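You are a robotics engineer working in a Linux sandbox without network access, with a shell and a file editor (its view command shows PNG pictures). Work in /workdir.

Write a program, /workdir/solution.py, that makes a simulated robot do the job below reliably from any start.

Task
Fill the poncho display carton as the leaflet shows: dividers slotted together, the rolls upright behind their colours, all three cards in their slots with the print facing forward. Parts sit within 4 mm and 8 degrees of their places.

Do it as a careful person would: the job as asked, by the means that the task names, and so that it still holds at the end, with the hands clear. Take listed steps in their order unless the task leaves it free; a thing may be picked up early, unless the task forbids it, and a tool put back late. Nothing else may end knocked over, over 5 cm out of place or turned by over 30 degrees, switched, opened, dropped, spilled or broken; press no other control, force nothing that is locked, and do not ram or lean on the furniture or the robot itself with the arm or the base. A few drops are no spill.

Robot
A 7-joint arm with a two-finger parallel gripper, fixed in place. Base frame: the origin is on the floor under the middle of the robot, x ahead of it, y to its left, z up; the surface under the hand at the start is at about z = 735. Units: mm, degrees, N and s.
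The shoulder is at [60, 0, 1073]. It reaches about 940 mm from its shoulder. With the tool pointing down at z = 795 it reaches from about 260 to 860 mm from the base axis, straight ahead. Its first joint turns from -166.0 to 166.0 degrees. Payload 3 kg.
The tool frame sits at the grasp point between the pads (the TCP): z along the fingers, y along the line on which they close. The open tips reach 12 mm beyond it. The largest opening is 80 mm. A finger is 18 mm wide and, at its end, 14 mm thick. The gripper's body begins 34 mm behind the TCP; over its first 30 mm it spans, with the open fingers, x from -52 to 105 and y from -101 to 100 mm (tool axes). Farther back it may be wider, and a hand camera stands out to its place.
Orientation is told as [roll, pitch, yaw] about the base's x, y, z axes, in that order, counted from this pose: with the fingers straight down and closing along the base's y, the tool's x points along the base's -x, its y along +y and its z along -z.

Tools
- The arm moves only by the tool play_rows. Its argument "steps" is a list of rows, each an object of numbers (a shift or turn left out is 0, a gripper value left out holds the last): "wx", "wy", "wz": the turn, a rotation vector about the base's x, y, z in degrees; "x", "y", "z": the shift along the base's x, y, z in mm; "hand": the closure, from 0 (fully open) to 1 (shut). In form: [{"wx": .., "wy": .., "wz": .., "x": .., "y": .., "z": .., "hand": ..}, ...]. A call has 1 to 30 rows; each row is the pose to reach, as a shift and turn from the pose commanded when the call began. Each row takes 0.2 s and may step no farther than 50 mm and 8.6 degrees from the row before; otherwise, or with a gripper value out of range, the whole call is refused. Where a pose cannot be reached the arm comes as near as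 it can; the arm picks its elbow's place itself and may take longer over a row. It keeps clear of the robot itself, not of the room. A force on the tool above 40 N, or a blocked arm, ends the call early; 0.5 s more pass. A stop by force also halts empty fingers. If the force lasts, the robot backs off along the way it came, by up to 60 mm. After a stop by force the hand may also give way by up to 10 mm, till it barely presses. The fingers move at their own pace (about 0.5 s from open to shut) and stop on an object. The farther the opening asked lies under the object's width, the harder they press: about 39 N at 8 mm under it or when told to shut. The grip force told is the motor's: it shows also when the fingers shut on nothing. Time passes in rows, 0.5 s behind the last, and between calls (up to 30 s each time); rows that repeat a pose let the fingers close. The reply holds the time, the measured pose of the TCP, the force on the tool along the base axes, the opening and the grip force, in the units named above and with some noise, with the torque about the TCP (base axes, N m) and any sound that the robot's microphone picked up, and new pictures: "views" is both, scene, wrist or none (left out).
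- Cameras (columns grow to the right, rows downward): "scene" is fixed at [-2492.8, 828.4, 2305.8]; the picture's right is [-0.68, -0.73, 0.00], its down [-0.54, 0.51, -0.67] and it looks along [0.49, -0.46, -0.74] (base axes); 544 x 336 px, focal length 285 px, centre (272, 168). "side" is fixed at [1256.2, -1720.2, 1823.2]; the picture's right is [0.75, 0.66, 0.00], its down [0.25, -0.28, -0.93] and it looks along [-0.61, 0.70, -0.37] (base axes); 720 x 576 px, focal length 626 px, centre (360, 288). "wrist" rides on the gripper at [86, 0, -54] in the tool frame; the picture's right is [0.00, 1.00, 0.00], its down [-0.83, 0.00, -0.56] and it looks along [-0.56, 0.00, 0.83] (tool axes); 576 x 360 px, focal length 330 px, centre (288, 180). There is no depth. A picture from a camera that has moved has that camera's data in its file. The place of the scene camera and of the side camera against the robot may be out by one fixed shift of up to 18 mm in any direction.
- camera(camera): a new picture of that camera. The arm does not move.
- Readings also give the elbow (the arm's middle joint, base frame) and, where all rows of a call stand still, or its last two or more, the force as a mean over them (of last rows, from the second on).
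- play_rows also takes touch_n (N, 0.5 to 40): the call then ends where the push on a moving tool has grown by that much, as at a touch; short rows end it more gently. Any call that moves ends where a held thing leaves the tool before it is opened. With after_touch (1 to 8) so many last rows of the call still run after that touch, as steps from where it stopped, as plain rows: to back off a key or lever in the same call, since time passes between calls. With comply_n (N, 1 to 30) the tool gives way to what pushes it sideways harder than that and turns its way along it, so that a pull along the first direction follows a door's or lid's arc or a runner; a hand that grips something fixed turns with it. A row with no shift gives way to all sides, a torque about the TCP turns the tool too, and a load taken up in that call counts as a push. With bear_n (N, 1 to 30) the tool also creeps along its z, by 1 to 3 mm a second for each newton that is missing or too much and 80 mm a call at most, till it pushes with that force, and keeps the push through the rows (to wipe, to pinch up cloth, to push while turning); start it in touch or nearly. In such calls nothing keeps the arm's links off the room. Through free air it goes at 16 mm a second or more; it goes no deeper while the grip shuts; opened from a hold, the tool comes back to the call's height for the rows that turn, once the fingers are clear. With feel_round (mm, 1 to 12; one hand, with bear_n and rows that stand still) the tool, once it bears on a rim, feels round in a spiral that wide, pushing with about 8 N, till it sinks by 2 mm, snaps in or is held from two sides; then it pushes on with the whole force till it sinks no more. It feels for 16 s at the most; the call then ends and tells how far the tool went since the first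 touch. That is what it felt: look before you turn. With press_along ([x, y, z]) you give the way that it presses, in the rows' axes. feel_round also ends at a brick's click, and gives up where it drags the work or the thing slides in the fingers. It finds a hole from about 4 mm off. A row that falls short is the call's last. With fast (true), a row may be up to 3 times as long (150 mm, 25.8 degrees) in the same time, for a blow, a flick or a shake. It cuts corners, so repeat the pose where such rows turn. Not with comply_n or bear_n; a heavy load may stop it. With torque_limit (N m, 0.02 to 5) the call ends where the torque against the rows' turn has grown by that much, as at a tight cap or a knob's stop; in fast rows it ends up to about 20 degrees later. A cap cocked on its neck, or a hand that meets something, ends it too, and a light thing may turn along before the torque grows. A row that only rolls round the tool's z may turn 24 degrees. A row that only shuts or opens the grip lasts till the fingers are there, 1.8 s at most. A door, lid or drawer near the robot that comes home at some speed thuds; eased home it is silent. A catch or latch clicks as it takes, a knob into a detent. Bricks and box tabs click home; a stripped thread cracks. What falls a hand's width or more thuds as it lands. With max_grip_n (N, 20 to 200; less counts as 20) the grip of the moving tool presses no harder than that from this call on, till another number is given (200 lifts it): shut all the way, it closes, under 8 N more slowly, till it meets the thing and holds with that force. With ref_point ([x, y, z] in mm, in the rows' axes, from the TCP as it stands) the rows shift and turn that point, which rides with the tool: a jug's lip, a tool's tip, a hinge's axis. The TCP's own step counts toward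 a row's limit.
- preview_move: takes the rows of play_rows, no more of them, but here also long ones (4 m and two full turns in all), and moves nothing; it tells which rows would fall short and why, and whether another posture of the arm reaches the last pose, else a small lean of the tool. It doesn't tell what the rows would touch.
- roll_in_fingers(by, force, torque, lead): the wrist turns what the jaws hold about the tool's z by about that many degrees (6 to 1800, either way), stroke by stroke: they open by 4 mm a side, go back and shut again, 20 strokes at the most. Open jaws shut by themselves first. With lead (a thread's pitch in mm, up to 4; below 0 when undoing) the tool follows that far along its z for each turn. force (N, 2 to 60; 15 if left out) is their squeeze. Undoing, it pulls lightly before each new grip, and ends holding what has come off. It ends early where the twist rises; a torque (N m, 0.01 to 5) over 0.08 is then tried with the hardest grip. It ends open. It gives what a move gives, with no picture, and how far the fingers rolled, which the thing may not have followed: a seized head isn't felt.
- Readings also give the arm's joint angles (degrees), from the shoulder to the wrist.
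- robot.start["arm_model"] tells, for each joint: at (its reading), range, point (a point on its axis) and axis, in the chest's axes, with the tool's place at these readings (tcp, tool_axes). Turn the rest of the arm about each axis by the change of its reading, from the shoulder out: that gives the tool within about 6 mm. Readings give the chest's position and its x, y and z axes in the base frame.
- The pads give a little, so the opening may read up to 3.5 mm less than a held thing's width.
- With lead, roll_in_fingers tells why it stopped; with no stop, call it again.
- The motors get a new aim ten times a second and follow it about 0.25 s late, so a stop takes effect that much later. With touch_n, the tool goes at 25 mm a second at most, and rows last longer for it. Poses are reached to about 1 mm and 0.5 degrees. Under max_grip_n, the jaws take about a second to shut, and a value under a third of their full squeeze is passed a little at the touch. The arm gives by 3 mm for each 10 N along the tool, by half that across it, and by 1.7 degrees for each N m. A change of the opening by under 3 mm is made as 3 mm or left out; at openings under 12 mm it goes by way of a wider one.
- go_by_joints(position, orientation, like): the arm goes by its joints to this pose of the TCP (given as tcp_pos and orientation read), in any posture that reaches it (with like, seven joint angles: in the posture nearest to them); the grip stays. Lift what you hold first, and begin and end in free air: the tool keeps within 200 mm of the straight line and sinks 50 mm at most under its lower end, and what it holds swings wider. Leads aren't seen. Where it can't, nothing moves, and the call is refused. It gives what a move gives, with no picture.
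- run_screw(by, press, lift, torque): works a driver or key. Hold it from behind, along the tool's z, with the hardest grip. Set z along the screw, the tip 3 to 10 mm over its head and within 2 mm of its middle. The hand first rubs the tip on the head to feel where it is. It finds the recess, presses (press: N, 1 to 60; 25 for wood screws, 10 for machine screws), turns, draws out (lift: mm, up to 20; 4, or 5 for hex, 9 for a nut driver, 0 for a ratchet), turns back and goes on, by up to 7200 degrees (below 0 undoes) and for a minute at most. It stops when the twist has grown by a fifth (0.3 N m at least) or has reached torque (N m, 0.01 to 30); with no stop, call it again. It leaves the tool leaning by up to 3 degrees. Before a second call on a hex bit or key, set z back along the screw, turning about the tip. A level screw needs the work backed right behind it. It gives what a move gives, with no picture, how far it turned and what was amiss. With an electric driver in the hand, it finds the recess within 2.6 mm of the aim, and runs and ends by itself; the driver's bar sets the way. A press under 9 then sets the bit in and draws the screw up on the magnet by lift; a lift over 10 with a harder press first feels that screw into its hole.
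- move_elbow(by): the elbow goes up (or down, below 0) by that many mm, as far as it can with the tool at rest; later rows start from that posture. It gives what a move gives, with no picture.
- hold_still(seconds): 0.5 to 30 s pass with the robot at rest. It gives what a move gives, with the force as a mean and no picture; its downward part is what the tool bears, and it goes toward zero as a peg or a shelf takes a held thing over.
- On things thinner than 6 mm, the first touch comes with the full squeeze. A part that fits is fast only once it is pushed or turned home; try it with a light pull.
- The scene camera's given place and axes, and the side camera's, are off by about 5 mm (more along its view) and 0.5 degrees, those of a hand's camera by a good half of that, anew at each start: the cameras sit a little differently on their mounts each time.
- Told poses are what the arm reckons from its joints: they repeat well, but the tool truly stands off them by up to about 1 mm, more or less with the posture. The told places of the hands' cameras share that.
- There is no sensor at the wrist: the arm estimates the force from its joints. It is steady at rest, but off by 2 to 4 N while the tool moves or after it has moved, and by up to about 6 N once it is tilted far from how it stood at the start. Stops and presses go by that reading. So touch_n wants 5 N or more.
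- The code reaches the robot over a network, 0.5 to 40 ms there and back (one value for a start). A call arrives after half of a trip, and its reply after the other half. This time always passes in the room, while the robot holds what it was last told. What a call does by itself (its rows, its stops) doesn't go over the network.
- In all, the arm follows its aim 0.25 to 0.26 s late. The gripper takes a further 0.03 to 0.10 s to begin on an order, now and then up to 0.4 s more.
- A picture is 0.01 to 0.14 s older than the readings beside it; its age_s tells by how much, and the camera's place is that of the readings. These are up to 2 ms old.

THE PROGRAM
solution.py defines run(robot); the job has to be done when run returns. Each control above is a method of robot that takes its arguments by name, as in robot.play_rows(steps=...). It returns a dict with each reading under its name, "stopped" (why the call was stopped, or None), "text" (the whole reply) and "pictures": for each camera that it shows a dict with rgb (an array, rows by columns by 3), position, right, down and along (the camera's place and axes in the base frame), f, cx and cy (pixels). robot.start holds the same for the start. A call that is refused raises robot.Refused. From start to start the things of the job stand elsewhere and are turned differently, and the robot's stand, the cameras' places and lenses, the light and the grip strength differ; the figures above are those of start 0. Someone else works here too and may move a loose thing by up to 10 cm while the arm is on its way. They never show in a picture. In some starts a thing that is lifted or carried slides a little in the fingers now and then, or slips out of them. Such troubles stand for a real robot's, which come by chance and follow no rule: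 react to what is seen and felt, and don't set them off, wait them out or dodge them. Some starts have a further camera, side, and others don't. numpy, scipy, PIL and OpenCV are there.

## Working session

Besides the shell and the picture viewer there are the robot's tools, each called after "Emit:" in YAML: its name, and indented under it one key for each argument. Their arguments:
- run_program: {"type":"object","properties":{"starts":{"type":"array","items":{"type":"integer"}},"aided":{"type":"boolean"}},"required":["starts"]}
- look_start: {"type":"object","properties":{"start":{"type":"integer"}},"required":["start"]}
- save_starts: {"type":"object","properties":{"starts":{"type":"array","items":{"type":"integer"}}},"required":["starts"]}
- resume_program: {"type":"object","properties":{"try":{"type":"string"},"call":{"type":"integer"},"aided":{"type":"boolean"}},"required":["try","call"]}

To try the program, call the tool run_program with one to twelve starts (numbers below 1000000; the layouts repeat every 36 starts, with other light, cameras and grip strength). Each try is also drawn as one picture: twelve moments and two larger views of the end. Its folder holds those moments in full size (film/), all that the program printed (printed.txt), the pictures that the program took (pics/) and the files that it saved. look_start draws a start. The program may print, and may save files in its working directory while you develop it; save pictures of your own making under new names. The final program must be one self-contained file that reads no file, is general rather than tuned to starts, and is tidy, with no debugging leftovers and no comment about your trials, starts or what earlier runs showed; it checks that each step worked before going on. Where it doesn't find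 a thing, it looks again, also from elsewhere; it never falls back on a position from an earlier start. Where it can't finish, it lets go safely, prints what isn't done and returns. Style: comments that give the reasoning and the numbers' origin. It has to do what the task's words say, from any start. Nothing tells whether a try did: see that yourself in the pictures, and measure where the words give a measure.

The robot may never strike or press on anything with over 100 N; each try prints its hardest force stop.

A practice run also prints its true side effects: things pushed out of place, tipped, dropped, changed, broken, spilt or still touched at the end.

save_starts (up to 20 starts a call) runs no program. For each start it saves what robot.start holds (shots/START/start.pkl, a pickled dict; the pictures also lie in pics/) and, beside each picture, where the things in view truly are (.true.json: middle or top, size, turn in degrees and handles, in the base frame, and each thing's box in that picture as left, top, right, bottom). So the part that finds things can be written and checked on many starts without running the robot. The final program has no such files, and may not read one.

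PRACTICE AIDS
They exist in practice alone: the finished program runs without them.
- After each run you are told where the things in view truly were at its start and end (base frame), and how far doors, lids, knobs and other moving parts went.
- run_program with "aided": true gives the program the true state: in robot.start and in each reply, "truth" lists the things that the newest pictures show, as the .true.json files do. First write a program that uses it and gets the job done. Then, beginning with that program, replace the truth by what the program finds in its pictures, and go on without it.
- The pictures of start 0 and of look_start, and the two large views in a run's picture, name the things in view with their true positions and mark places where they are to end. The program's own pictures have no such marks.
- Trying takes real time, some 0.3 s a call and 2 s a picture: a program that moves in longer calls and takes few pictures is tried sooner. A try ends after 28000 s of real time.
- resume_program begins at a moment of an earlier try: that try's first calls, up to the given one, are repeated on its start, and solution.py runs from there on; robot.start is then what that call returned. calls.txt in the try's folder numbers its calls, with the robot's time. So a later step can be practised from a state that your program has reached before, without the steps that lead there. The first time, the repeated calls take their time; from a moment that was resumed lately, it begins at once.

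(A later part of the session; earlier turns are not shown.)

```bash
cd /workdir; ls; ls src dev; wc -l src/*.py; cat dev/build.sh; cat src/a_base.py
```

```text
__pycache__
dev
pics
runs
shots
solution.py
src
start0
dev:
base.py
build.sh
cal0.py
calx.py
fall.py
fall2.py
hdr.py
inhand.py
kin.py
layouts.py
lib.py
m.py
mont.py
moved.py
ortho.py
plan.py
sheets.py
sum.py
x_drop.py
x_exp2.py
x_exp3.py
x_exp4.py

src:
a_base.py
b2_fallen.py
b_find.py
c_job.py
exp1.py
z_dev.py
  356 src/a_base.py
   81 src/b2_fallen.py
   93 src/b_find.py
  430 src/c_job.py
   47 src/exp1.py
   41 src/z_dev.py
 1048 total
#!/bin/bash
cd /workdir; cat src/a_base.py src/b_find.py src/b2_fallen.py src/c_job.py $@ src/z_dev.py > solution.py; python3 -m py_compile solution.py
from collections import namedtuple

import cv2
import numpy as np
from scipy.optimize import least_squares
from scipy.spatial.transform import Rotation

RIM = 63.0
TABLE_TO_MAT = 11.0
CAMERA_IN_TOOL = np.array([86.0, 0.0, -54.0])
CAMERA_TILT = 34.2
SHOULDER = np.array([60.0, 0.0, 1073.0])
STRETCH_LIMIT = 710.0
DOWN = np.diag([-1.0, 1.0, -1.0, 1.0])


class Trouble(Exception):
    """A step did not work out; the text says which."""


class Lost(Trouble):
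    """The held thing has left the fingers."""


# ---------------------------------------------------------------- geometry

def pose(x=0.0, y=0.0, z=0.0, rx=0.0, ry=0.0, rz=0.0):
    """A 4 x 4 pose: turned about x, y, z in that order (degrees), then shifted."""
    T = np.eye(4)
    T[:3, :3] = Rotation.from_euler('xyz', [rx, ry, rz], degrees=True).as_matrix()
    T[:3, 3] = x, y, z
    return T


def apply(T, points):
    return np.asarray(points, float) @ T[:3, :3].T + T[:3, 3]


def inverse(T):
    return np.linalg.inv(T)


def unit(vector):
    return np.asarray(vector, float) / np.linalg.norm(vector)


def wrap(angle, middle=0.0):
    return (angle - middle + 180.0) % 360.0 - 180.0 + middle


def heading(T):
    return np.degrees(np.arctan2(T[1, 0], T[0, 0]))


def raised(T, by):
    return pose(z=by) @ T


def difference(start, goal):
    """The shift and the rotation vector (degrees) from one pose to another."""
    return goal[:3, 3] - start[:3, 3], Rotation.from_matrix(goal[:3, :3] @ start[:3, :3].T).as_rotvec(degrees=True)


def between(start, goal, part):
    shift, turn = difference(start, goal)
    T = pose(*(start[:3, 3] + part * shift))
    T[:3, :3] = Rotation.from_rotvec(part * turn, degrees=True).as_matrix() @ start[:3, :3]
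    return T


def nearest_on_path(path, T):
    options = []
    for start, goal in zip(path, path[1:]):
        way = goal[:3, 3] - start[:3, 3]
        options.append(between(start, goal, np.clip(way @ (T - start)[:3, 3] / (way @ way + 1e-9), 0, 1)))
    return min(options, key=lambda option: np.linalg.norm((option - T)[:3, 3]))


# ---------------------------------------------------------------- the arm

def wrist_of(tool):
    """How far the arm has to stretch for a tool pose, and the last joint's angle there."""
    to_shoulder = apply(inverse(tool), SHOULDER) + [0, 0, 210.4]
    stretch = np.hypot(np.hypot(*to_shoulder[:2]) - 88.0, to_shoulder[2])
    return stretch, wrap(-np.degrees(np.arctan2(to_shoulder[1], to_shoulder[0])), -45.0)


def reachable(tool):
    stretch, last_joint = wrist_of(tool)
    return stretch <= STRETCH_LIMIT and -203.0 <= last_joint <= 115.0


def within_reach(tool):
    """The pose, drawn toward the shoulder on its level as far as it takes to reach it."""
    inward = unit([*(SHOULDER - tool[:3, 3])[:2], 0.0])
    for distance in range(0, 200, 5):
        nearer = pose(*(distance * inward)) @ tool
        if wrist_of(nearer)[0] <= STRETCH_LIMIT:
            break
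    return nearer


def room_for(tool, opening, points):
    """The least distance between the hand and some points."""
    seen = apply(inverse(tool), points)
    seen[:, 1] = np.abs(seen[:, 1])
    pad = opening / 2
    boxes = (((-9, pad, -8), (9, pad + 15, 12)), ((-11, pad, -34), (11, pad + 24, -8)),
             ((-52, 0, -120), (33, 101, -34)), ((33, 0, -120), (105, 50, -38)))
    return min(np.linalg.norm(np.maximum(low - seen, seen - high).clip(0), axis=1).min() for low, high in boxes)


class Arm:
    """Moves the tool to poses given in the base frame and takes the wrist camera's pictures."""

    def __init__(self, robot):
        self.robot = robot
        self.mount = np.eye(4)
        self.held_width = None
        self.note(robot.start)
        self.aim = self.tool

    def note(self, reply):
        self.reply = reply
        self.tool = pose(*reply['tcp_pos'], *reply['orientation']) @ DOWN
        self.opening = reply['gripper_width']
        self.stopped = reply.get('stopped')

    def check_hold(self):
        left = 'left the tool' in (self.stopped or '')
        if left:
            self.aim = self.tool
        if self.held_width is not None and (left or self.opening < 0.3 * self.held_width):
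            self.held_width = None
            raise Lost('it slipped out of the fingers')

    def move(self, *path, step=40.0, opening=None, rest=0, **options):
        """Go through the poses in straight lines. False if the robot stopped on the way."""
        poses, last = [], self.aim
        for goal in path:
            shift, turn = difference(last, goal)
            count = int(max(np.linalg.norm(shift) / step, np.linalg.norm(turn) / 7.0)) + 1
            poses += [between(last, goal, part) for part in np.arange(1, count + 1) / count]
            last = goal
        poses += [last] * rest
        for first in range(0, len(poses), 30):
            batch, rows = poses[first:first + 30], []
            for T in batch:
                values = np.concatenate(difference(self.aim, T)).tolist()
                rows.append(dict(zip(('x', 'y', 'z', 'wx', 'wy', 'wz'), values)))
                if opening is not None:
                    rows[-1]['hand'] = 1.0 - opening / 80.0
            self.note(self.robot.play_rows(steps=rows, **options))
            self.aim = nearest_on_path([self.aim] + batch, self.tool) if self.stopped else batch[-1]
            self.check_hold()
            if self.stopped:
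                return False
        return True

    def swing(self, goal):
        """Go by the joints, through free air, into the posture with the elbow upright."""
        wrist = apply(goal, [0, 0, -210.4]) - SHOULDER
        like = [np.degrees(np.arctan2(wrist[1], wrist[0])), 20, 0, 110, 0, 55, wrist_of(goal)[1]]
        turn = Rotation.from_matrix((goal @ DOWN)[:3, :3]).as_euler('xyz', degrees=True)
        try:
            self.note(self.robot.go_by_joints(position=goal[:3, 3].tolist(), orientation=turn.tolist(),
                                              like=[float(angle) for angle in like]))
        except self.robot.Refused:
            log('REFUSED')
            long_way = abs(like[6] - wrist_of(self.aim)[1]) > 180
            return self.move(between(self.aim, goal, 0.5) @ pose(rz=180 * long_way), goal)
        self.aim = self.tool if self.stopped else goal
        self.check_hold()
        return not self.stopped

    def set_jaws(self, opening, squeeze=200):
        """Open or shut at rest; such a row lasts until the fingers are there."""
        self.held_width = None
        if abs(self.opening - opening) > 1.0:
            self.move(rest=1, opening=opening, max_grip_n=squeeze)

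    def grasp(self, width, squeeze):
        """Shut the jaws; True if they hold something of that width."""
        self.set_jaws(0, squeeze)
        if max(1.0, width - 4.0) < self.opening < width + 2.0:
            self.held_width = self.opening
        return self.held_width is not None

    def view(self):
        return View(self.reply['pictures']['wrist'], self.tool, self.mount)

    def look(self):
        self.move(rest=2, views='wrist')
        return self.view()


# ---------------------------------------------------------------- pictures

class View:
    """One wrist picture, with the camera's pose in the base frame."""

    def __init__(self, picture, tool, mount):
        self.rgb = np.asarray(picture['rgb'], np.float32)
        self.focal = picture['f']
        self.centre = np.array([picture['cx'], picture['cy']]) - 0.5
        axes = np.array([picture['right'], picture['down'], picture['along']]).T
        self.told = pose(*apply(tool, CAMERA_IN_TOOL))
        self.told[:3, :3] = Rotation.from_matrix(axes).as_matrix()
        self.camera = self.told @ mount

    def project(self, points, camera=None):
        seen = apply(inverse(self.camera if camera is None else camera), points)
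        return self.centre + self.focal * seen[..., :2] / np.maximum(seen[..., 2:], 1.0)

    def colours(self, points):
        """The colours at a grid of points; NaN outside the picture."""
        pixels = self.project(points).astype(np.float32)
        flat = pixels.reshape(-1, pixels.shape[-2], 2)
        found = cv2.remap(self.rgb, flat[..., 0], flat[..., 1], cv2.INTER_LINEAR,
                          borderMode=cv2.BORDER_CONSTANT, borderValue=(np.nan,) * 3)
        return found.reshape(*pixels.shape[:-1], 3)

    def plan(self, frame, half_x, half_y, pitch):
        """The picture as a map of the frame's x-y plane: rows along x, columns along y."""
        x, y = (np.arange(-round(half / pitch), round(half / pitch) + 1) * pitch for half in (half_x, half_y))
        grid = np.stack([*np.meshgrid(x, y, indexing='ij'), np.zeros((len(x), len(y)))], -1)
        return self.colours(apply(frame, grid)), x, y

    def on_level(self, pixel, z):
        """Where the ray through a pixel meets the level z."""
        ray = self.camera[:3, :3] @ [*((np.asarray(pixel) - self.centre) / self.focal), 1.0]
        return self.camera[:3, 3] + ray * (z - self.camera[2, 3]) / ray[2]


def looking_at(target, yaw, distance, pitch=0.0):
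    """The tool pose that has the target in the middle of the wrist picture."""
    tool = pose(rz=yaw) @ pose(ry=pitch) @ DOWN
    tilt = np.radians(CAMERA_TILT)
    spot = CAMERA_IN_TOOL + distance * np.array([-np.sin(tilt), 0.0, np.cos(tilt)])
    tool[:3, 3] = target - tool[:3, :3] @ spot
    return tool


def shifted(image, rows, columns):
    """image[r + rows, c + columns] at each place r, c; 0 beyond the border."""
    move = np.float32([[1, 0, -columns], [0, 1, -rows]])
    return cv2.warpAffine(image, move, image.shape[1::-1])


def fall_along(view, frame, spots, across, along, channel, search):
    """Where one colour channel falls most steeply across a line, near each of the spots.

    Gives the offsets along `across` (mm) and the falls (log ratio), 0 where none is seen.
    """
    offsets = np.arange(-search - 1.5, search + 1.55, 0.1)
    grid = (spots[:, None, None] + np.linspace(-1, 1, 7)[:, None, None] * along + offsets[:, None] * across)
    level = view.colours(apply(frame, grid))[..., channel].mean(1)
    whole = np.isfinite(level).all(1)
    level = np.nan_to_num(level)
    slope = -np.gradient(cv2.GaussianBlur(level, (0, 1), 4.0, borderType=cv2.BORDER_REPLICATE), axis=1)
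    best = 15 + slope[:, 15:-15].argmax(1)
    index = np.arange(len(spots))
    fall = np.log((level[index, best - 12] + 10) / (level[index, best + 12] + 10))
    inside = (best > 15) & (best < len(offsets) - 16)
    return offsets[best], np.where(whole & inside, fall, 0.0)


# ---------------------------------------------------------------- the carton

RED, GREEN, BLUE = 0, 1, 2
WHITE_EDGE = 82.0
LINER_EDGE = 111.3


def spot_carton(view, rim_z):
    """The best match of the rim's pattern in a picture: its score and the carton frame."""
    middle = view.on_level(view.centre, rim_z)
    best, pitch = (0.0, None), 2.0
    for yaw in range(0, 180, 2):
        frame = pose(*middle, rz=yaw)
        colours, x, y = view.plan(frame, 400, 400, pitch)
        level = np.log(colours + 10)
        blue, green = level[..., BLUE].copy(), level[..., GREEN] - level[..., RED]
        score = np.inf
        for side in (-1, 1):
            white = np.clip(np.nan_to_num(blue - shifted(blue, 2 * side, 0)), -0.5, 0.5)
            white = cv2.dilate(cv2.blur(white, (105, 1)), np.ones((3, 1)))
            liner = np.clip(np.nan_to_num(green - shifted(green, 0, -2 * side)), -0.5, 0.5)
            liner = cv2.dilate(cv2.blur(liner, (1, 71)), np.ones((1, 3)))
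            score = np.minimum(score, np.minimum(shifted(white, side * (WHITE_EDGE - 2) / pitch, 0),
                                                 shifted(liner, 0, side * (LINER_EDGE + 2) / pitch)))
        row, column = np.unravel_index(score.argmax(), score.shape)
        if score[row, column] > best[0]:
            carton = frame @ pose(x[row], y[column], -RIM)
            facing_away = carton[:2, 0] @ carton[:2, 3] > 0
            best = score[row, column], carton if facing_away else carton @ pose(rz=180)
    return best


def rim_marks(view, carton, search):
    """Pixels on the rim's four sharpest edges, each with its edge's point and direction."""
    marks = []
    for side in (-1, 1):
        edges = (([(side * WHITE_EDGE, v, RIM) for v in np.arange(-105, 106, 10)], (side, 0, 0), (0, 1, 0), BLUE),
                 ([(u, side * LINER_EDGE, RIM) for u in (-70, -60, -50, -40, -13, -4, 4, 13, 40, 50, 60, 70)],
                  (0, side, 0), (1, 0, 0), RED))
        for spots, across, along, channel in edges:
            spots, across, along = np.array(spots, float), np.array(across), np.array(along)
            offset, fall = fall_along(view, carton, spots, across, 4.0 * along, channel, search)
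            pixels = view.project(apply(carton, spots + offset[:, None] * across))
            marks += [(*pixel, *spot, *along) for pixel, spot in zip(pixels[fall > 0.25], spots[fall > 0.25])]
    return np.array(marks).reshape(-1, 8)


def mark_errors(view, camera, frame, marks):
    """How many pixels each mark lies beside its edge."""
    start = view.project(apply(frame, marks[:, 2:5]), camera)
    way = view.project(apply(frame, marks[:, 2:5] + marks[:, 5:]), camera) - start
    off = marks[:, :2] - start
    return (way[:, 0] * off[:, 1] - way[:, 1] * off[:, 0]) / np.linalg.norm(way, axis=1)


def fit_rim(view, carton, searches=(5.0, 2.0), free_height=False):
    """The carton frame that fits one picture of the rim, and how many marks agree with it.

    The count is that of the long or of the short edges, whichever is less.
    """
    for search in searches:
        marks = rim_marks(view, carton, search)
        if len(marks) < 12:
            return carton, 0

        def moved(p):
            return carton @ pose(p[0], p[1], p[3] * free_height, rz=p[2])

        fit = least_squares(lambda p: np.r_[mark_errors(view, view.camera, moved(p), marks), 0.02 * p],
                            np.zeros(4), loss='soft_l1', f_scale=0.3)
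        carton = moved(fit.x)
    return carton, int(marks[np.abs(fit.fun[:-4]) < 0.8, 5:7].sum(0).min())


def fit_mount(views, cartons):
    """The camera's true place on its mount and the carton frame, from several views of the rim."""
    marks = [rim_marks(view, carton, 1.5) for view, carton in zip(views, cartons)]

    def unpack(p):
        return pose(*p[:6]), cartons[0] @ pose(*p[6:9], rz=p[9])

    def errors(p):
        mount, carton = unpack(p)
        return np.concatenate([mark_errors(view, view.told @ mount, carton, seen)
                               for view, seen in zip(views, marks)])

    fit = least_squares(errors, np.zeros(10), loss='soft_l1', f_scale=0.3)
    fit = least_squares(errors, fit.x, loss='cauchy', f_scale=0.4)
    return *unpack(fit.x), np.median(np.abs(fit.fun))
```

```bash
cd /workdir; cat src/b_find.py src/b2_fallen.py src/z_dev.py
```

```text
# ---------------------------------------------------------------- rolls

ROLL_RADIUS, ROLL_HEIGHT, CAP_HEIGHT = 23.0, 100.0, 97.8
HUES = {'yellow': (47, 17), 'red': (357, 20), 'blue': (220, 30), 'green': (125, 45)}
Roll = namedtuple('Roll', 'colour place')


def colour_name(rgb):
    hue = cv2.cvtColor(np.float32([[rgb]]), cv2.COLOR_RGB2HSV)[0, 0, 0]
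    return next((name for name, (middle, spread) in HUES.items() if abs(wrap(hue - middle)) < spread), None)


def find_rolls(view, ground, half_x, half_y):
    """The rolls that stand upright on the ground frame's x-y plane, told by their black caps."""
    frame = ground @ pose(z=CAP_HEIGHT)
    colours, x, y = view.plan(frame, half_x + 14, half_y + 14, 1.0)
    chroma = np.nan_to_num(np.ptp(colours, axis=2))
    angles = np.radians(np.arange(0, 360, 30))
    circle = np.c_[np.cos(angles), np.sin(angles)]
    ring = np.sort([shifted(chroma, *(10.0 * way)) for way in circle], axis=0)[2]
    score = cv2.blur((ring - cv2.blur(chroma, (5, 5))) / (ring + 30), (3, 3))
    rolls = []
    while score.max() > 0.3:
        row, column = np.unravel_index(score.argmax(), score.shape)
        cv2.circle(score, (int(column), int(row)), 15, 0, -1)
        middle = np.array([x[row], y[column], 0.0])
        spokes = np.c_[circle, np.zeros(len(circle))]
        names = [colour_name(rgb) for rgb in np.nan_to_num(view.colours(apply(frame, middle + 10.0 * spokes)))]
        colour = max(HUES, key=names.count)
        if names.count(colour) < 10:
            continue
        radii = np.arange(1.5, 10.5, 0.1)
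        for _ in range(2):
            level = np.nan_to_num(view.colours(apply(frame, middle + spokes[:, None] * radii[:, None])).max(2))
            half = (level[:, :5].mean(1) + level[:, -5:].mean(1)) / 2
            edge = radii[0] + 0.1 * (level < half[:, None]).sum(1)
            middle = middle + 2 * (edge[:, None] * spokes).mean(0)
        dark = level[:, 0].mean() < 0.7 * np.median(level[:, -1])
        if dark and 4.2 < edge.mean() < 7.5 and edge.std() < 1.0:
            rolls.append(Roll(colour, apply(ground, middle)))
    return rolls


def roll_shows(view, roll):
    """Whether the cap and the colour round it lie where they should; this also works at a flat angle."""
    sideways = 11.0 * unit(np.cross(roll.place - view.camera[:3, 3], (0, 0, 1)))
    cap, *beside = np.nan_to_num(view.colours(roll.place + [0, 0, CAP_HEIGHT] + np.outer((0, -1, 1), sideways)))
    return all(colour_name(rgb) == roll.colour and np.ptp(cap) < 0.5 * np.ptp(rgb) for rgb in beside)


# ---------------------------------------------------------------- dividers and cards

THICKNESS = 3.0


def outline_score(view, foot, sheet, shifts, gap, leaning=True):
    """How clearly the ends and the top edge of an upright sheet show, for each shift (x, y, 0) of it.

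    The sheet stands along the frame's y with its foot's middle at the origin, and is seen from -x.
    Colours are compared `gap` mm to either side of each edge. With `leaning`, the shift along x
    is that of the top alone.
    """
    def contrast(points, across):
        share = np.ones_like(points)
        if leaning:
            share[:, 0] = points[:, 2] / sheet.height
        spots = shifts[..., None, :] * share + points
        inner, outer = (np.log(view.colours(apply(foot, spots + way * gap * np.array(across))) + 10)
                        for way in (-1, 1))
        return np.nan_to_num(np.abs(inner - outer).max(-1)).clip(0, 0.6).mean(-1)

    heights = (6.0, 26.0) if sheet.tab < sheet.length else (sheet.height - 22, sheet.height - 3)
    score = 1.0
    for side in (-1, 1):
        end, corner = side * sheet.tab / 2, side * sheet.length / 2
        score = score * contrast(np.linspace(*((-THICKNESS / 2, end, z) for z in heights), 8), (0, side, 0))
        score = score * contrast(np.linspace(*((THICKNESS / 2, part * corner, sheet.height)
                                               for part in (0.4, 0.9)), 8), (1, 0, 0))
    return score ** 0.25


def shift_grid(half_x, half_y, pitch):
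    x, y = (np.arange(-half, half + pitch / 2, pitch) for half in (half_x, half_y))
    return np.stack([*np.meshgrid(x, y, indexing='ij'), np.zeros((len(x), len(y)))], -1)


def peak(grid, score):
    """The middle of the highest hill of a score over a grid, and its height."""
    top = np.unravel_index(score.argmax(), score.shape)
    weight = np.maximum(score - 0.8 * score[top], 0) * (np.linalg.norm(grid - grid[top], axis=-1) < 3.0) + 1e-12
    return (grid * weight[..., None]).sum((0, 1)) / weight.sum(), score[top]


# ---------------------------------------------------------------- things that have fallen
# A guess is six numbers: the thing's middle, and its turns about its length (roll), its width
# (slope) and the vertical.

def axes_of(guesses):
    """For each guess, three rows: the directions of its length, its width and its thickness."""
    return Rotation.from_euler('xyz', guesses[:, 3:], degrees=True).inv().as_matrix()


def look_up(view, image, middles, axes, points):
    """The image's values at points given along each guess's axes; NaN outside the picture."""
    turn = view.camera[:3, :3].astype(np.float32)
    seen = np.float32(points) @ (np.float32(axes) @ turn) + np.float32(middles - view.camera[:3, 3])[:, None] @ turn
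    pixels = seen[..., :2] * (view.focal / seen[..., 2:]) + view.centre
    return cv2.remap(image, np.float32(pixels), None, cv2.INTER_LINEAR,
                     borderMode=cv2.BORDER_CONSTANT, borderValue=(np.nan,) * 3)


def scatter(rng, middle, half, size, count):
    """Guesses, half of them lying about flat, that rest on the mat, the stands or the carton."""
    flat = rng.random(count) < 0.5
    roll = np.where(flat, rng.normal(0, 8, count), rng.uniform(-90, 90, count))
    slope = rng.normal(0, np.where(flat, 5, 12))
    rise = np.abs(np.sin(np.radians([slope, roll]))).T @ size / 2
    return np.c_[middle[:2] + rng.uniform(-half, half, (count, 2)), middle[2] + rng.choice((2, 2, 12, 62), count) + rise,
                 roll, slope, rng.uniform(0, 360, count)]


def climb(score, guesses, rng, gaps=(9, 7, 5, 4, 3, 2.2, 1.6, 1.2)):
    """Breed the best guesses, judged ever more finely; gives the winner and its score."""
    def rate(guesses, gap):
        return np.concatenate([score(guesses[first:first + 5000], gap) for first in range(0, len(guesses), 5000)])

    for stage, gap in enumerate(gaps):
        guesses = guesses[np.argsort(-rate(guesses, gap))[:max(12, 1200 >> stage)]]
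        for _ in range(4 + 2 * stage):
            steps = rng.normal(size=(len(guesses), 16, 6)) * gap * np.array([0.6, 0.6, 0.6, 1.5, 0.5, 0.5])
            trials = guesses[:, None] + steps * np.linspace(0, 1, 16)[:, None]
            scores = rate(trials.reshape(-1, 6), gap).reshape(-1, 16)
            guesses = trials[np.arange(len(trials)), scores.argmax(1)]
    order = np.argsort(-scores.max(1))
    return guesses[order], scores.max(1)[order]


def sheet_sides(sheet, count):
    """Points on the four sides of a sheet, about its middle, and the outward direction at each."""
    normals = np.repeat([(0, -1, 0), (0, 1, 0), (-1, 0, 0), (1, 0, 0)], count, 0)
    spread = np.tile((np.arange(count) + 0.5) / count * 2 - 1, 4)[:, None] * np.abs(normals[:, [1, 0, 2]])
    points = (normals + spread) * (sheet.length / 2, sheet.height / 2, 0)
    beside_tab = (np.abs(points[:, 0]) > sheet.tab / 2) & (points[:, 1] < 30 - sheet.height / 2)
    points[beside_tab] -= normals[beside_tab] * 30
    return points, normals


def sheet_score(views, sheet, others):
    images = [np.log(view.rgb + 10) for view in views]

    def score(guesses, gap):
        points, normals = sheet_sides(sheet, 4 if gap > 6 else 10)
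        middles, axes = guesses[:, :3], axes_of(guesses)
        sides, blank, weights = 0.0, 0.0, 0.5
        for view, image in zip(views, images):
            sight = np.einsum('nij,nj->ni', axes, view.camera[:3, 3] - middles)
            facing = np.abs(sight[:, 2]) / np.linalg.norm(sight, axis=1)
            slant = (np.abs(sight @ normals.T) / (np.abs(sight[:, 2:]) + 1)).clip(0, 4)[..., None]
            edge, step = points + THICKNESS / 2 * slant * normals, gap * np.hypot(1, slant) * normals
            inner, outer, face = np.split(look_up(view, image, middles, axes, np.concatenate(
                [edge - step, edge + step, np.broadcast_to(points - max(gap, 5) * normals, edge.shape)], 1)), 3, 1)
            seen = np.isfinite(inner + outer + face)[..., :1]
            weight = np.clip(3 * facing - 0.5, 0, 1) * seen.mean((1, 2))
            face = np.where(seen, face, 0)
            odd = np.abs(face - face.sum(1, keepdims=True) / (seen.sum(1, keepdims=True) + 1e-3)) * seen
            contrast = np.nan_to_num(np.abs(inner - outer).mean(-1) / 0.2).clip(0, 1)
            sides = sides + weight[:, None] * contrast.reshape(len(guesses), 4, -1).mean(2)
            blank = blank + weight * (1 - (odd.mean(-1) / 0.3).clip(0, 1).mean(1))
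            weights = weights + weight
        taken = (np.linalg.norm(middles[:, None] - others, axis=2) < 15).any(1)
        return sides.prod(1) ** 0.25 * blank ** 2 / weights ** 3 * ~taken
    return score


# ======== development wrapper ========
import pickle, sys, traceback
np.set_printoptions(precision=2, suppress=True, linewidth=200)
_LOG, _PICS, _N = [], [], [0]
def _fmt(a): return f'{a:.2f}' if isinstance(a, (float, np.floating)) else str(a)
def log(*a): _LOG.append('## ' + ' '.join(map(_fmt, a)))
class _Spy:
    def __init__(s, robot): s._r = robot; s.start = robot.start; s.Refused = robot.Refused
    def __getattr__(s, name):
        f = getattr(s._r, name)
        def call(**kw):
            r = f(**kw); _N[0] += 1
            who = '/'.join(fr.name for fr in traceback.extract_stack()[:-1] if fr.name not in ('run', 'do', '<module>', 'move') and fr.filename == __file__)[-60:]
            job = _JOB[0]; p = np.array(r.get('tcp_pos', [0, 0, 0]))
            if job is not None and job.carton is not None: p = apply(inverse(job.carton), p)
            k = {a: b for a, b in kw.items() if a not in ('steps', 'position', 'orientation', 'like', 'views')}
            line = f"{_N[0]} t={r.get('time_s')} {who} {k or ''} p={p} F={r.get('contact_force')} w={r.get('gripper_width')} g={r.get('grip_force')} q3={r.get('joint angles', [0]*7)[2]}"
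            if r.get('stopped'): line += ' STOP: ' + (r['stopped'][:17] + ' touch' if 'as much as was asked' in r['stopped'] else r['stopped'][:200])
            for l in r.get('text', '').split('\n'):
                if 'sound' in l.lower() or 'heard' in l.lower(): line += ' | ' + l
            if r.get('pictures', {}).get('wrist') is not None:
                q = r['pictures']['wrist']; line += f' PIC {len(_PICS)}'
                _PICS.append(dict(q, rgb=np.asarray(q['rgb'], np.uint8), name=who.replace('/look', '').split('/')[-1], who=who, call=_N[0], tool=pose(*r['tcp_pos'], *r['orientation']) @ DOWN,
                                  width=r['gripper_width'], mount=job.arm.mount, bench=job.carton, truth=r.get('truth')))
            _LOG.append(line)
            return r
        return call
_JOB = [None]
_init = Job.__init__
def _init2(self, robot): _init(self, robot); _JOB[0] = self
Job.__init__ = _init2
_run = run
def run(robot):
    try: _run(_Spy(robot))
    except Exception: log(traceback.format_exc()); print(traceback.format_exc()[-120:])
    finally:
        open('log.txt', 'w').write('\n'.join(_LOG) + '\n')
        for p in _PICS: p['rgb'] = cv2.imencode('.png', p['rgb'])[1]
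        pickle.dump(_PICS, open('pics.pkl', 'wb'))
```

```bash
cd /workdir; cat src/c_job.py
```

```text
# ---------------------------------------------------------------- the job

Sheet = namedtuple('Sheet', 'name length height tab depths stand seat')
DIVIDERS = [Sheet(name, length, 56, length, (20, 14), pose(-155 + 43.1 * k, 275), pose(u, v, 4, rz=turn))
            for k, (name, length, u, v, turn) in enumerate((
                ('back long divider', 221, 26.5, 0, 0), ('front long divider', 221, -26.5, 0, 0),
                ('left short divider', 154, 0, 53, -90), ('middle short divider', 154, 0, 0, -90),
                ('right short divider', 154, 0, -53, -90)))]
CARDS = [Sheet('header card', 220, 122, 160, (24, 18, 12), pose(116, 275), pose(84, 0, 33)),
         Sheet('ONE SIZE card', 52, 66, 52, (8,), pose(69, 220), pose(-84, -55, 33)),
         Sheet('NEW card', 52, 66, 52, (8,), pose(69, 330), pose(-84, 55, 33))]
Cell = namedtuple('Cell', 'name colour place')
CELLS = [Cell(f'{row} {colour} roll', colour, (u, v, 4.0))
         for colour, v in zip(HUES, (79.5, 26.5, -26.5, -79.5))
         for row, u in (('back', 53.0), ('middle', 0.0), ('front', -53.0))]
ROLL_GRIP = 78.0
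ROLL_OUTLINE = np.array([(radius * np.cos(angle), radius * np.sin(angle), z)
                         for radius, z in ((23, 45), (23, 60), (23, 74), (23, 87), (15, 96), (5, 100))
                         for angle in np.radians(np.arange(0, 360, 15))])
RIM_OUTLINE = np.array([(u, side * 115, RIM) for side in (-1, 1) for u in range(-90, 91, 10)]
                       + [(side * 90, v, RIM) for side in (-1, 1) for v in range(-110, 111, 10)])
LEAFLET = np.array([(167 + 0.58 * z, v, z) for v in range(-210, 211, 15) for z in range(0, 200, 15)])
TRAVEL = 230.0


def edge_of(sheet, height):
    return np.linspace((0, -sheet.length / 2, height), (0, sheet.length / 2, height), 23)


class Job:
    def __init__(self, robot):
        self.arm = Arm(robot)
        self.carton = None
        self.mat = None
        self.rolls = []
        self.done = []
        self.travel = TRAVEL

    # ------------------------------------------------------------ getting about

    def at_travel_height(self, tool):
        return within_reach(raised(tool, max(0.0, self.carton[2, 3] + self.travel - tool[2, 3])))

    def move(self, *path, **options):
        if not self.arm.move(*path, **options):
            raise Trouble(f'the arm was {self.arm.stopped}')

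    def go(self, tool):
        """Up, across and down to a pose in free air."""
        arm = self.arm
        if arm.aim[2, 3] < self.carton[2, 3] + self.travel - 15:
            self.move(self.at_travel_height(arm.aim))
        high = self.at_travel_height(tool)
        if not arm.swing(high):
            raise Trouble(f'the arm was {arm.stopped}')
        if tool[2, 3] < high[2, 3] - 1:
            self.move(tool)

    def look_at(self, frame, point, yaw, distance, pitch=0.0):
        self.go(looking_at(apply(frame, point), heading(frame) + yaw, distance, pitch))
        return self.arm.look()

    def obstacles(self, but=None):
        places = ([roll.place for roll in self.rolls if roll is not but]
                  + [apply(self.carton, cell.place) for cell in CELLS if cell.name in self.done])
        return np.vstack([apply(self.mat, LEAFLET), apply(self.carton, RIM_OUTLINE)]
                         + [place + ROLL_OUTLINE for place in places])

    def free_spot(self, footprint, grip, opening):
        """A frame on the mat, near the robot, with room for a held thing and for the hand."""
        obstacles = self.obstacles()

        def merit(spot):
            gaps = np.linalg.norm(apply(spot, footprint)[:, None, :2] - obstacles[::3, :2], axis=2)
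            return (min(gaps.min(), 50) + 5 * min(room_for(spot @ grip, opening, obstacles), 10)
                    - np.linalg.norm(spot[:2, 3]) / 100)

        spots = [self.mat @ pose(u, v) for u in range(-145, 60, 25) for v in range(-375, 1, 25)]
        return max((spot for spot in spots if reachable(spot @ grip)), key=merit)

    def let_go(self, opening):
        self.arm.set_jaws(opening)
        self.move(within_reach(raised(self.arm.aim, 40)), step=12)
        self.travel = TRAVEL

    # ------------------------------------------------------------ the carton and the mat

    def find_carton(self):
        arm, rim_z = self.arm, 735.0 + TABLE_TO_MAT + RIM
        azimuth = np.degrees(np.arctan2(arm.tool[1, 3], arm.tool[0, 3]))
        for turn in (0, 30, -30, 60, -60, None):
            view = arm.look()
            carton, agree = fit_rim(view, spot_carton(view, rim_z)[1], free_height=True)
            log('spot', agree)
            if agree >= 16:
                self.carton = carton
                return
            if turn is not None:
                arm.swing(looking_at(apply(pose(rz=azimuth + turn), [610, 0, rim_z]), azimuth + turn, 460, 10))
        raise Trouble('the carton was not found')

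    def calibrate(self):
        for _ in range(3):
            self.find_carton()
            views, cartons = [], []
            for point, yaw, distance, pitch in (((0, 0), -60, 280, 0), ((0, 90), 0, 300, 0), ((0, -90), 0, 300, 0),
                                                ((-110, 0), 90, 300, 0), ((50, 0), 90, 300, 0), ((0, 0), 90, 270, 30),
                                                ((0, 0), 180, 280, 0), ((0, 0), 180, 260, 20)):
                view = self.look_at(self.carton, (*point, RIM), yaw, distance, pitch)
                carton, agree = fit_rim(view, self.carton, (8.0, 3.0, 1.5), True)
                if agree >= 12:
                    views.append(view)
                    cartons.append(carton)
            if len(views) >= 6:
                mount, carton, error = fit_mount(views, cartons)
                log('cal', len(views), error, mount[:3, 3], carton[:3, 3], heading(carton))
                if error < 0.4:
                    self.arm.mount, self.carton = mount, carton
                    return
        raise Trouble('the views of the carton do not agree')

    def follow_carton(self, view, guess):
        carton, agree = fit_rim(view, guess, (4.0, 1.5))
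        log('track', agree, (inverse(self.carton) @ carton)[:2, 3], heading(inverse(self.carton) @ carton))
        if agree >= 8:
            self.carton = carton
        return agree >= 8

    def check_carton(self, yaw):
        for _ in range(2):
            for distance, pitch in ((300, 0), (400, 25)):
                if self.follow_carton(self.look_at(self.carton, (0, 0, RIM), yaw, distance, pitch), self.carton):
                    return
            for side in (0, 60, -60):
                view = self.look_at(self.carton, (0, side, RIM), yaw, 450, 25)
                if self.follow_carton(view, spot_carton(view, self.carton[2, 3] + RIM)[1]):
                    log('CARTON MOVED')
                    break
        raise Trouble('the carton was not found')

    def find_mat(self):
        def match(view, guess, half, pitch):
            grid = shift_grid(half, half, pitch)
            shift, clarity = peak(grid, np.mean([outline_score(view, guess @ sheet.stand, sheet, grid,
                                                               max(1.0, pitch), False) for sheet in DIVIDERS], 0))
            return clarity, guess @ pose(*shift)

        guess = self.carton
        for wide in (False, True, True):
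            if wide:
                view = self.look_at(guess, (-40, 275, 56), 0, 450, 10)
                guess = max((match(view, guess @ pose(rz=turn), 120, 2.0) for turn in range(-20, 21, 2)),
                            key=lambda found: found[0])[1]
            clarity, mat = match(self.look_at(guess, (-40, 275, 56), 0, 330), guess, 12, 0.5)
            log('rack', (inverse(guess) @ mat)[:3, 3], clarity)
            if clarity > 0.28:
                self.mat = mat @ pose(0.5)
                return
        raise Trouble('the dividers were not found')

    # ------------------------------------------------------------ dividers and cards

    def see_sheet(self, sheet, foot, reach):
        """Where along the frame's y the sheet stands upright; None if it does not."""
        self.arm.set_jaws(80)
        for distance, pitch in ((260, 0), (300, 12)):
            view = self.look_at(foot, (0, 0, sheet.height), 0, distance, pitch)
            grid = shift_grid(3 + sheet.height / 15, reach, 0.4)
            shift, clarity = peak(grid, outline_score(view, foot, sheet, grid, 1.0))
            log('sheet', sheet.name.replace(' ', '_'), shift, clarity)
            if clarity > 0.28:
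                return foot @ pose(0, shift[1])
        return None

    def plan_grip(self, sheet, foot):
        """The grip nearest to the middle and to upright that reaches both the stand and the slot."""
        seat, obstacles = self.carton @ sheet.seat, self.obstacles()
        leans = (-3.5,) if sheet is DIVIDERS[-1] else (0.0, -2.5)
        options = [(tilt + shift / 3 - lean - depth / 2 + (side < 0), tilt, shift, lean, depth, side)
                   for tilt in range(0, 48, 3) for shift in range(0, sheet.length // 2 - 12, 6)
                   for lean in leans for depth in sheet.depths for side in (90, -90)]
        for _, tilt, shift, lean, depth, side in sorted(options):
            grip = pose(0, -shift, sheet.height - depth, rx=tilt) @ pose(rz=side) @ DOWN
            leaning = foot @ pose(ry=lean)
            tools = leaning @ grip, raised(seat @ grip, 24)
            if (all(reachable(raised(tool, up)) for tool in tools for up in (0, 25))
                    and all(room_for(tool, 3, obstacles) > 2 for tool in tools)
                    and room_for(grip, 20, edge_of(sheet, sheet.height)) > 3):
                log('grip', sheet.name, tilt, side, lean, shift, depth)
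                return grip, leaning, side
        raise Trouble(f'the {sheet.name} is out of reach')

    def take_sheet(self, sheet, foot):
        arm = self.arm
        grip, foot, side = self.plan_grip(sheet, foot)
        tool = foot @ grip
        arm.set_jaws(18 + sheet.height / 5 if 'card' in sheet.name else 22)
        aside = pose(*(foot[:3, 0] * (-15 if sheet is DIVIDERS[-1] else 0)))
        above = tool @ pose(z=-46)
        self.go(within_reach(aside @ tool @ pose(z=-70)))
        self.move(aside @ above, above, tool, touch_n=8)
        if not arm.grasp(THICKNESS, 40):
            raise Trouble(f'the fingers missed the {sheet.name}')
        arm.look()  # dev
        shift, turn = difference(grip, inverse(foot) @ arm.tool)
        grip = pose(0, *(grip[1:3, 3] + shift[1:]), rx=turn[0]) @ pose(*-grip[:3, 3]) @ grip
        self.travel = TRAVEL + sheet.height / 3
        self.move(foot @ pose(z=16) @ inverse(foot) @ tool, step=6)
        self.move(within_reach(aside @ foot @ pose(z=40) @ inverse(foot) @ tool), step=15)
        return grip, side

    def level_on_mat(self, sheet, grip):
        """Stand the held sheet on the mat, which squares it up in the fingers and shows how far it has slid."""
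        standing = self.free_spot(edge_of(sheet, 0), grip, 3) @ grip
        self.go(raised(standing, 45))
        self.arm.move(raised(standing, -12), step=3, touch_n=12)
        slid = (self.arm.tool - standing)[2, 3]
        log('levelled', slid)
        return raised(grip, slid)

    def enter_slot(self, sheet, grip, across):
        """One attempt to lower the sheet into its slot; gives how far the hand stopped over its seat."""
        arm, seat = self.arm, self.carton @ sheet.seat
        slot_depth, corner = RIM - sheet.seat[2, 3], pose(0, -sheet.tab / 2)
        tip, inward = np.degrees(min(14 / sheet.tab, 0.12)), min(3.0, sheet.tab / 50)

        def at(height, along, tip=0.0):
            return (seat @ pose(across, along, slot_depth) @ corner @ pose(rx=tip) @ inverse(corner)
                    @ pose(z=height) @ grip)

        seated, obstacles = at(-slot_depth, -0.7), self.obstacles()
        lowest = next((up for up in range(-6, 24) if room_for(raised(seated, up), 14, obstacles) > 2), 24)
        deepest = lowest - slot_depth
        self.go(at(60, inward, tip))
        self.move(at(35, inward, tip))
        arm.look()  # dev
        entered = arm.move(at(-4, inward, tip), at(-4, -1.5, tip), at(max(-16, deepest), -1.0, tip),
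                           at(max(-22, deepest), -0.7), step=3, touch_n=8)
        if entered and deepest < -22:
            arm.move(raised(seated, lowest), step=4, touch_n=9)
        short = (arm.tool - seated)[2, 3]
        log('seated', sheet.name.replace(' ', '_'), across, lowest, entered, short, apply(inverse(seat) @ arm.tool @ inverse(grip), (0, 0, 0)))
        arm.look()  # dev
        if entered and short < max(lowest + 3, 12):
            return short
        log('MISSED')
        self.move(raised(arm.aim, slot_depth + 30 - short), step=8)
        return None

    def insert_sheet(self, sheet, grip, side):
        for across in (0.0, 0.0, -0.6, 0.6, 0.0, -1.2, 1.2, -1.8, 1.8):
            self.check_carton(wrap(side + heading(sheet.seat), 45))
            short = self.enter_slot(sheet, grip, across)
            if short is not None:
                return short
            grip = self.level_on_mat(sheet, grip)
        raise Trouble(f'the {sheet.name} does not go into its slot')

    def press_home(self, sheet):
        """Press on the sheet's top with the fingertips; gives how high it stands over its seat."""
        arm, top = self.arm, self.carton @ sheet.seat @ pose(z=sheet.height + 12)
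        touching = top @ (pose(7, rz=90) if 'short' in sheet.name else pose()) @ DOWN
        arm.set_jaws(0, 20)
        self.go(within_reach(raised(touching, 32)))
        arm.move(raised(touching, 32), raised(touching, -6), step=3, touch_n=7)
        high = (arm.tool - touching)[2, 3]
        log('pressed', high)
        self.move(within_reach(raised(touching, 35)))
        return high

    def fit_sheet(self, sheet):
        foot = self.see_sheet(sheet, self.mat @ sheet.stand, 25)
        if foot is None:
            log('SHEET GONE')
            for yaw in (0, 90):  # dev
                self.look_at(self.mat, (-40, 200, 0), yaw, 480, 20)  # dev
            raise Trouble(f'the {sheet.name} is not in its stand')
        for _ in range(3):
            high = self.insert_sheet(sheet, *self.take_sheet(sheet, foot))
            self.let_go(14)
            if abs(high) > 1.5:
                high = self.press_home(sheet)
            if abs(high) < 3.0:
                return
            log('NOT HOME')
            foot = raised(self.carton @ sheet.seat, high)
        raise Trouble(f'the {sheet.name} does not go home')

    # ------------------------------------------------------------ rolls

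    def survey_rolls(self):
        self.arm.set_jaws(80)
        missing = sum(cell.name not in self.done for cell in CELLS)
        self.rolls = []
        for point, yaw, distance, pitch in (((-30, -270), 0, 350, 12), ((-30, -240), 90, 430, 25),
                                            ((-30, -60), 0, 430, 20)):
            view = self.look_at(self.mat, (*point, ROLL_HEIGHT), yaw, distance, pitch)
            for roll in find_rolls(view, self.mat @ pose(-20, -130), 260, 380):
                u, v, _ = apply(inverse(self.carton), roll.place)
                known = any(np.linalg.norm(roll.place - other.place) < 30 for other in self.rolls)
                if not known and (abs(u) > 90 or abs(v) > 115):
                    self.rolls.append(roll)
            log('rolls', len(self.rolls), 'filled', 12 - missing)
            if len(self.rolls) >= missing:
                return

    def filled_cells(self):
        """The cells in which an upright roll of the right colour is seen."""
        self.arm.set_jaws(80)
        rolls = []
        for yaw, distance, pitch in ((90, 330, 25), (0, 380, 25)):
            view = self.look_at(self.carton, (0, 0, RIM), yaw, distance, pitch)
            self.follow_carton(view, self.carton)
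            rolls += find_rolls(view, self.carton @ pose(z=4), 70, 95)
            seen = [cell.name for cell in CELLS
                    if any(roll.colour == cell.colour and np.linalg.norm(roll.place - apply(self.carton, cell.place)) < 10
                           for roll in rolls)]
            log('cells', len(seen))
            if len(seen) == len(CELLS):
                break
        return seen

    def roll_grip(self, roll):
        """The most upright grip for a roll that is within reach and leaves the hand room."""
        obstacles = self.obstacles(but=roll)
        for lean in sorted(range(-36, 37, 4), key=abs):
            options = []
            for yaw in range(-135, 225, 15):
                tool = (pose(*roll.place, rz=heading(self.mat) + yaw)
                        @ pose(z=ROLL_GRIP + min(abs(lean) / 3, 5), ry=lean) @ DOWN)
                if reachable(tool) and reachable(raised(tool, 30)):
                    room = room_for(tool, 60, obstacles)
                    if room > 2:
                        options.append((min(room, 8) - abs(yaw - 45) / 90, yaw, tool))
            if options:
                return max(options)[2], lean
        return None, None

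    def take_roll(self, colour):
        """Pick up a roll of that colour. Gives the tool's pose against the roll's foot."""
        arm = self.arm
        options = [(roll, *self.roll_grip(roll)) for roll in self.rolls if roll.colour == colour]
        options = [option for option in options if option[1] is not None]
        if not options:
            log('ROLL GONE')
            for yaw in (0, 90):  # dev
                self.look_at(self.mat, (-40, -200, 0), yaw, 480, 20)  # dev
            raise Trouble(f'no {colour} roll stands within reach')
        roll, tool, lean = min(options, key=lambda option: (abs(option[2]), np.linalg.norm(option[0].place)))
        arm.set_jaws(60)
        self.go(within_reach(tool @ pose(z=-85)))
        view = arm.look()
        near = [seen.place for seen in find_rolls(view, pose(*roll.place), 8, 8) if seen.colour == colour]
        place = near[0] if near else roll.place
        if np.linalg.norm(place - roll.place) > 4 or not (near or roll_shows(view, roll)):
            raise Trouble(f'the {colour} roll has been moved')
        log('roll', colour, lean, place - roll.place)
        tool = pose(*(place - roll.place)) @ tool
        self.move(tool @ pose(z=-42))
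        self.move(tool, touch_n=8)
        if not arm.grasp(2 * ROLL_RADIUS, 25):
            raise Trouble(f'the fingers missed the {colour} roll')
        self.rolls = [other for other in self.rolls if other is not roll]
        self.move(raised(tool, 30), step=15)
        return inverse(pose(*place, rz=heading(self.mat))) @ tool, lean

    def set_roll_down(self, grip):
        standing = self.free_spot(ROLL_OUTLINE[:24], grip, 60) @ grip
        self.go(raised(standing, 25))
        self.arm.move(raised(standing, -6), step=5, touch_n=8)
        self.let_go(60)

    def fit_roll(self, cell):
        arm = self.arm
        for _ in range(3):
            grip, lean = self.take_roll(cell.colour)
            if not lean:
                break
            self.set_roll_down(grip)
            self.survey_rolls()
        else:
            raise Trouble(f'the {cell.name} cannot be taken from above')
        for _ in range(3):
            self.check_carton(45)
            seated = self.carton @ pose(*cell.place, rz=45) @ pose(z=ROLL_GRIP) @ DOWN
            self.move(raised(seated, 125), raised(seated, 78))
            arm.look()  # dev
            touched = not arm.move(raised(seated, -5), touch_n=9, step=6)
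            short = (arm.tool - seated)[2, 3]
            log('placed', cell.colour, touched, short)
            if short < 20:
                return self.let_go(54)
            log('MISSED')
        raise Trouble(f'the {cell.name} does not go into its cell')

    # ------------------------------------------------------------ all of it

    def fit(self, part):
        is_roll = isinstance(part, Cell)
        for attempts_left in (2, 1, 0):
            try:
                return self.fit_roll(part) if is_roll else self.fit_sheet(part)
            except Trouble as trouble:
                log('TROUBLE', part.name, trouble)
                if self.arm.held_width or not attempts_left:
                    raise
            self.arm.look()  # dev
            self.let_go(60 if is_roll else 22)
            if is_roll:
                if part.name in self.filled_cells():
                    return
                self.survey_rolls()

    def do(self):
        self.calibrate()
        self.find_mat()
        self.survey_rolls()
        for part in DIVIDERS + CELLS + CARDS:
            self.fit(part)
            self.done.append(part.name)
        filled = self.filled_cells()
        cards = [card.name for card in CARDS if self.see_sheet(card, self.carton @ card.seat, 4) is not None]
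        log('FINAL', len(filled), len(cards))
        self.look_at(self.carton, (0, 0, RIM), 0, 330)


def run(robot):
    Job(robot).do()
```

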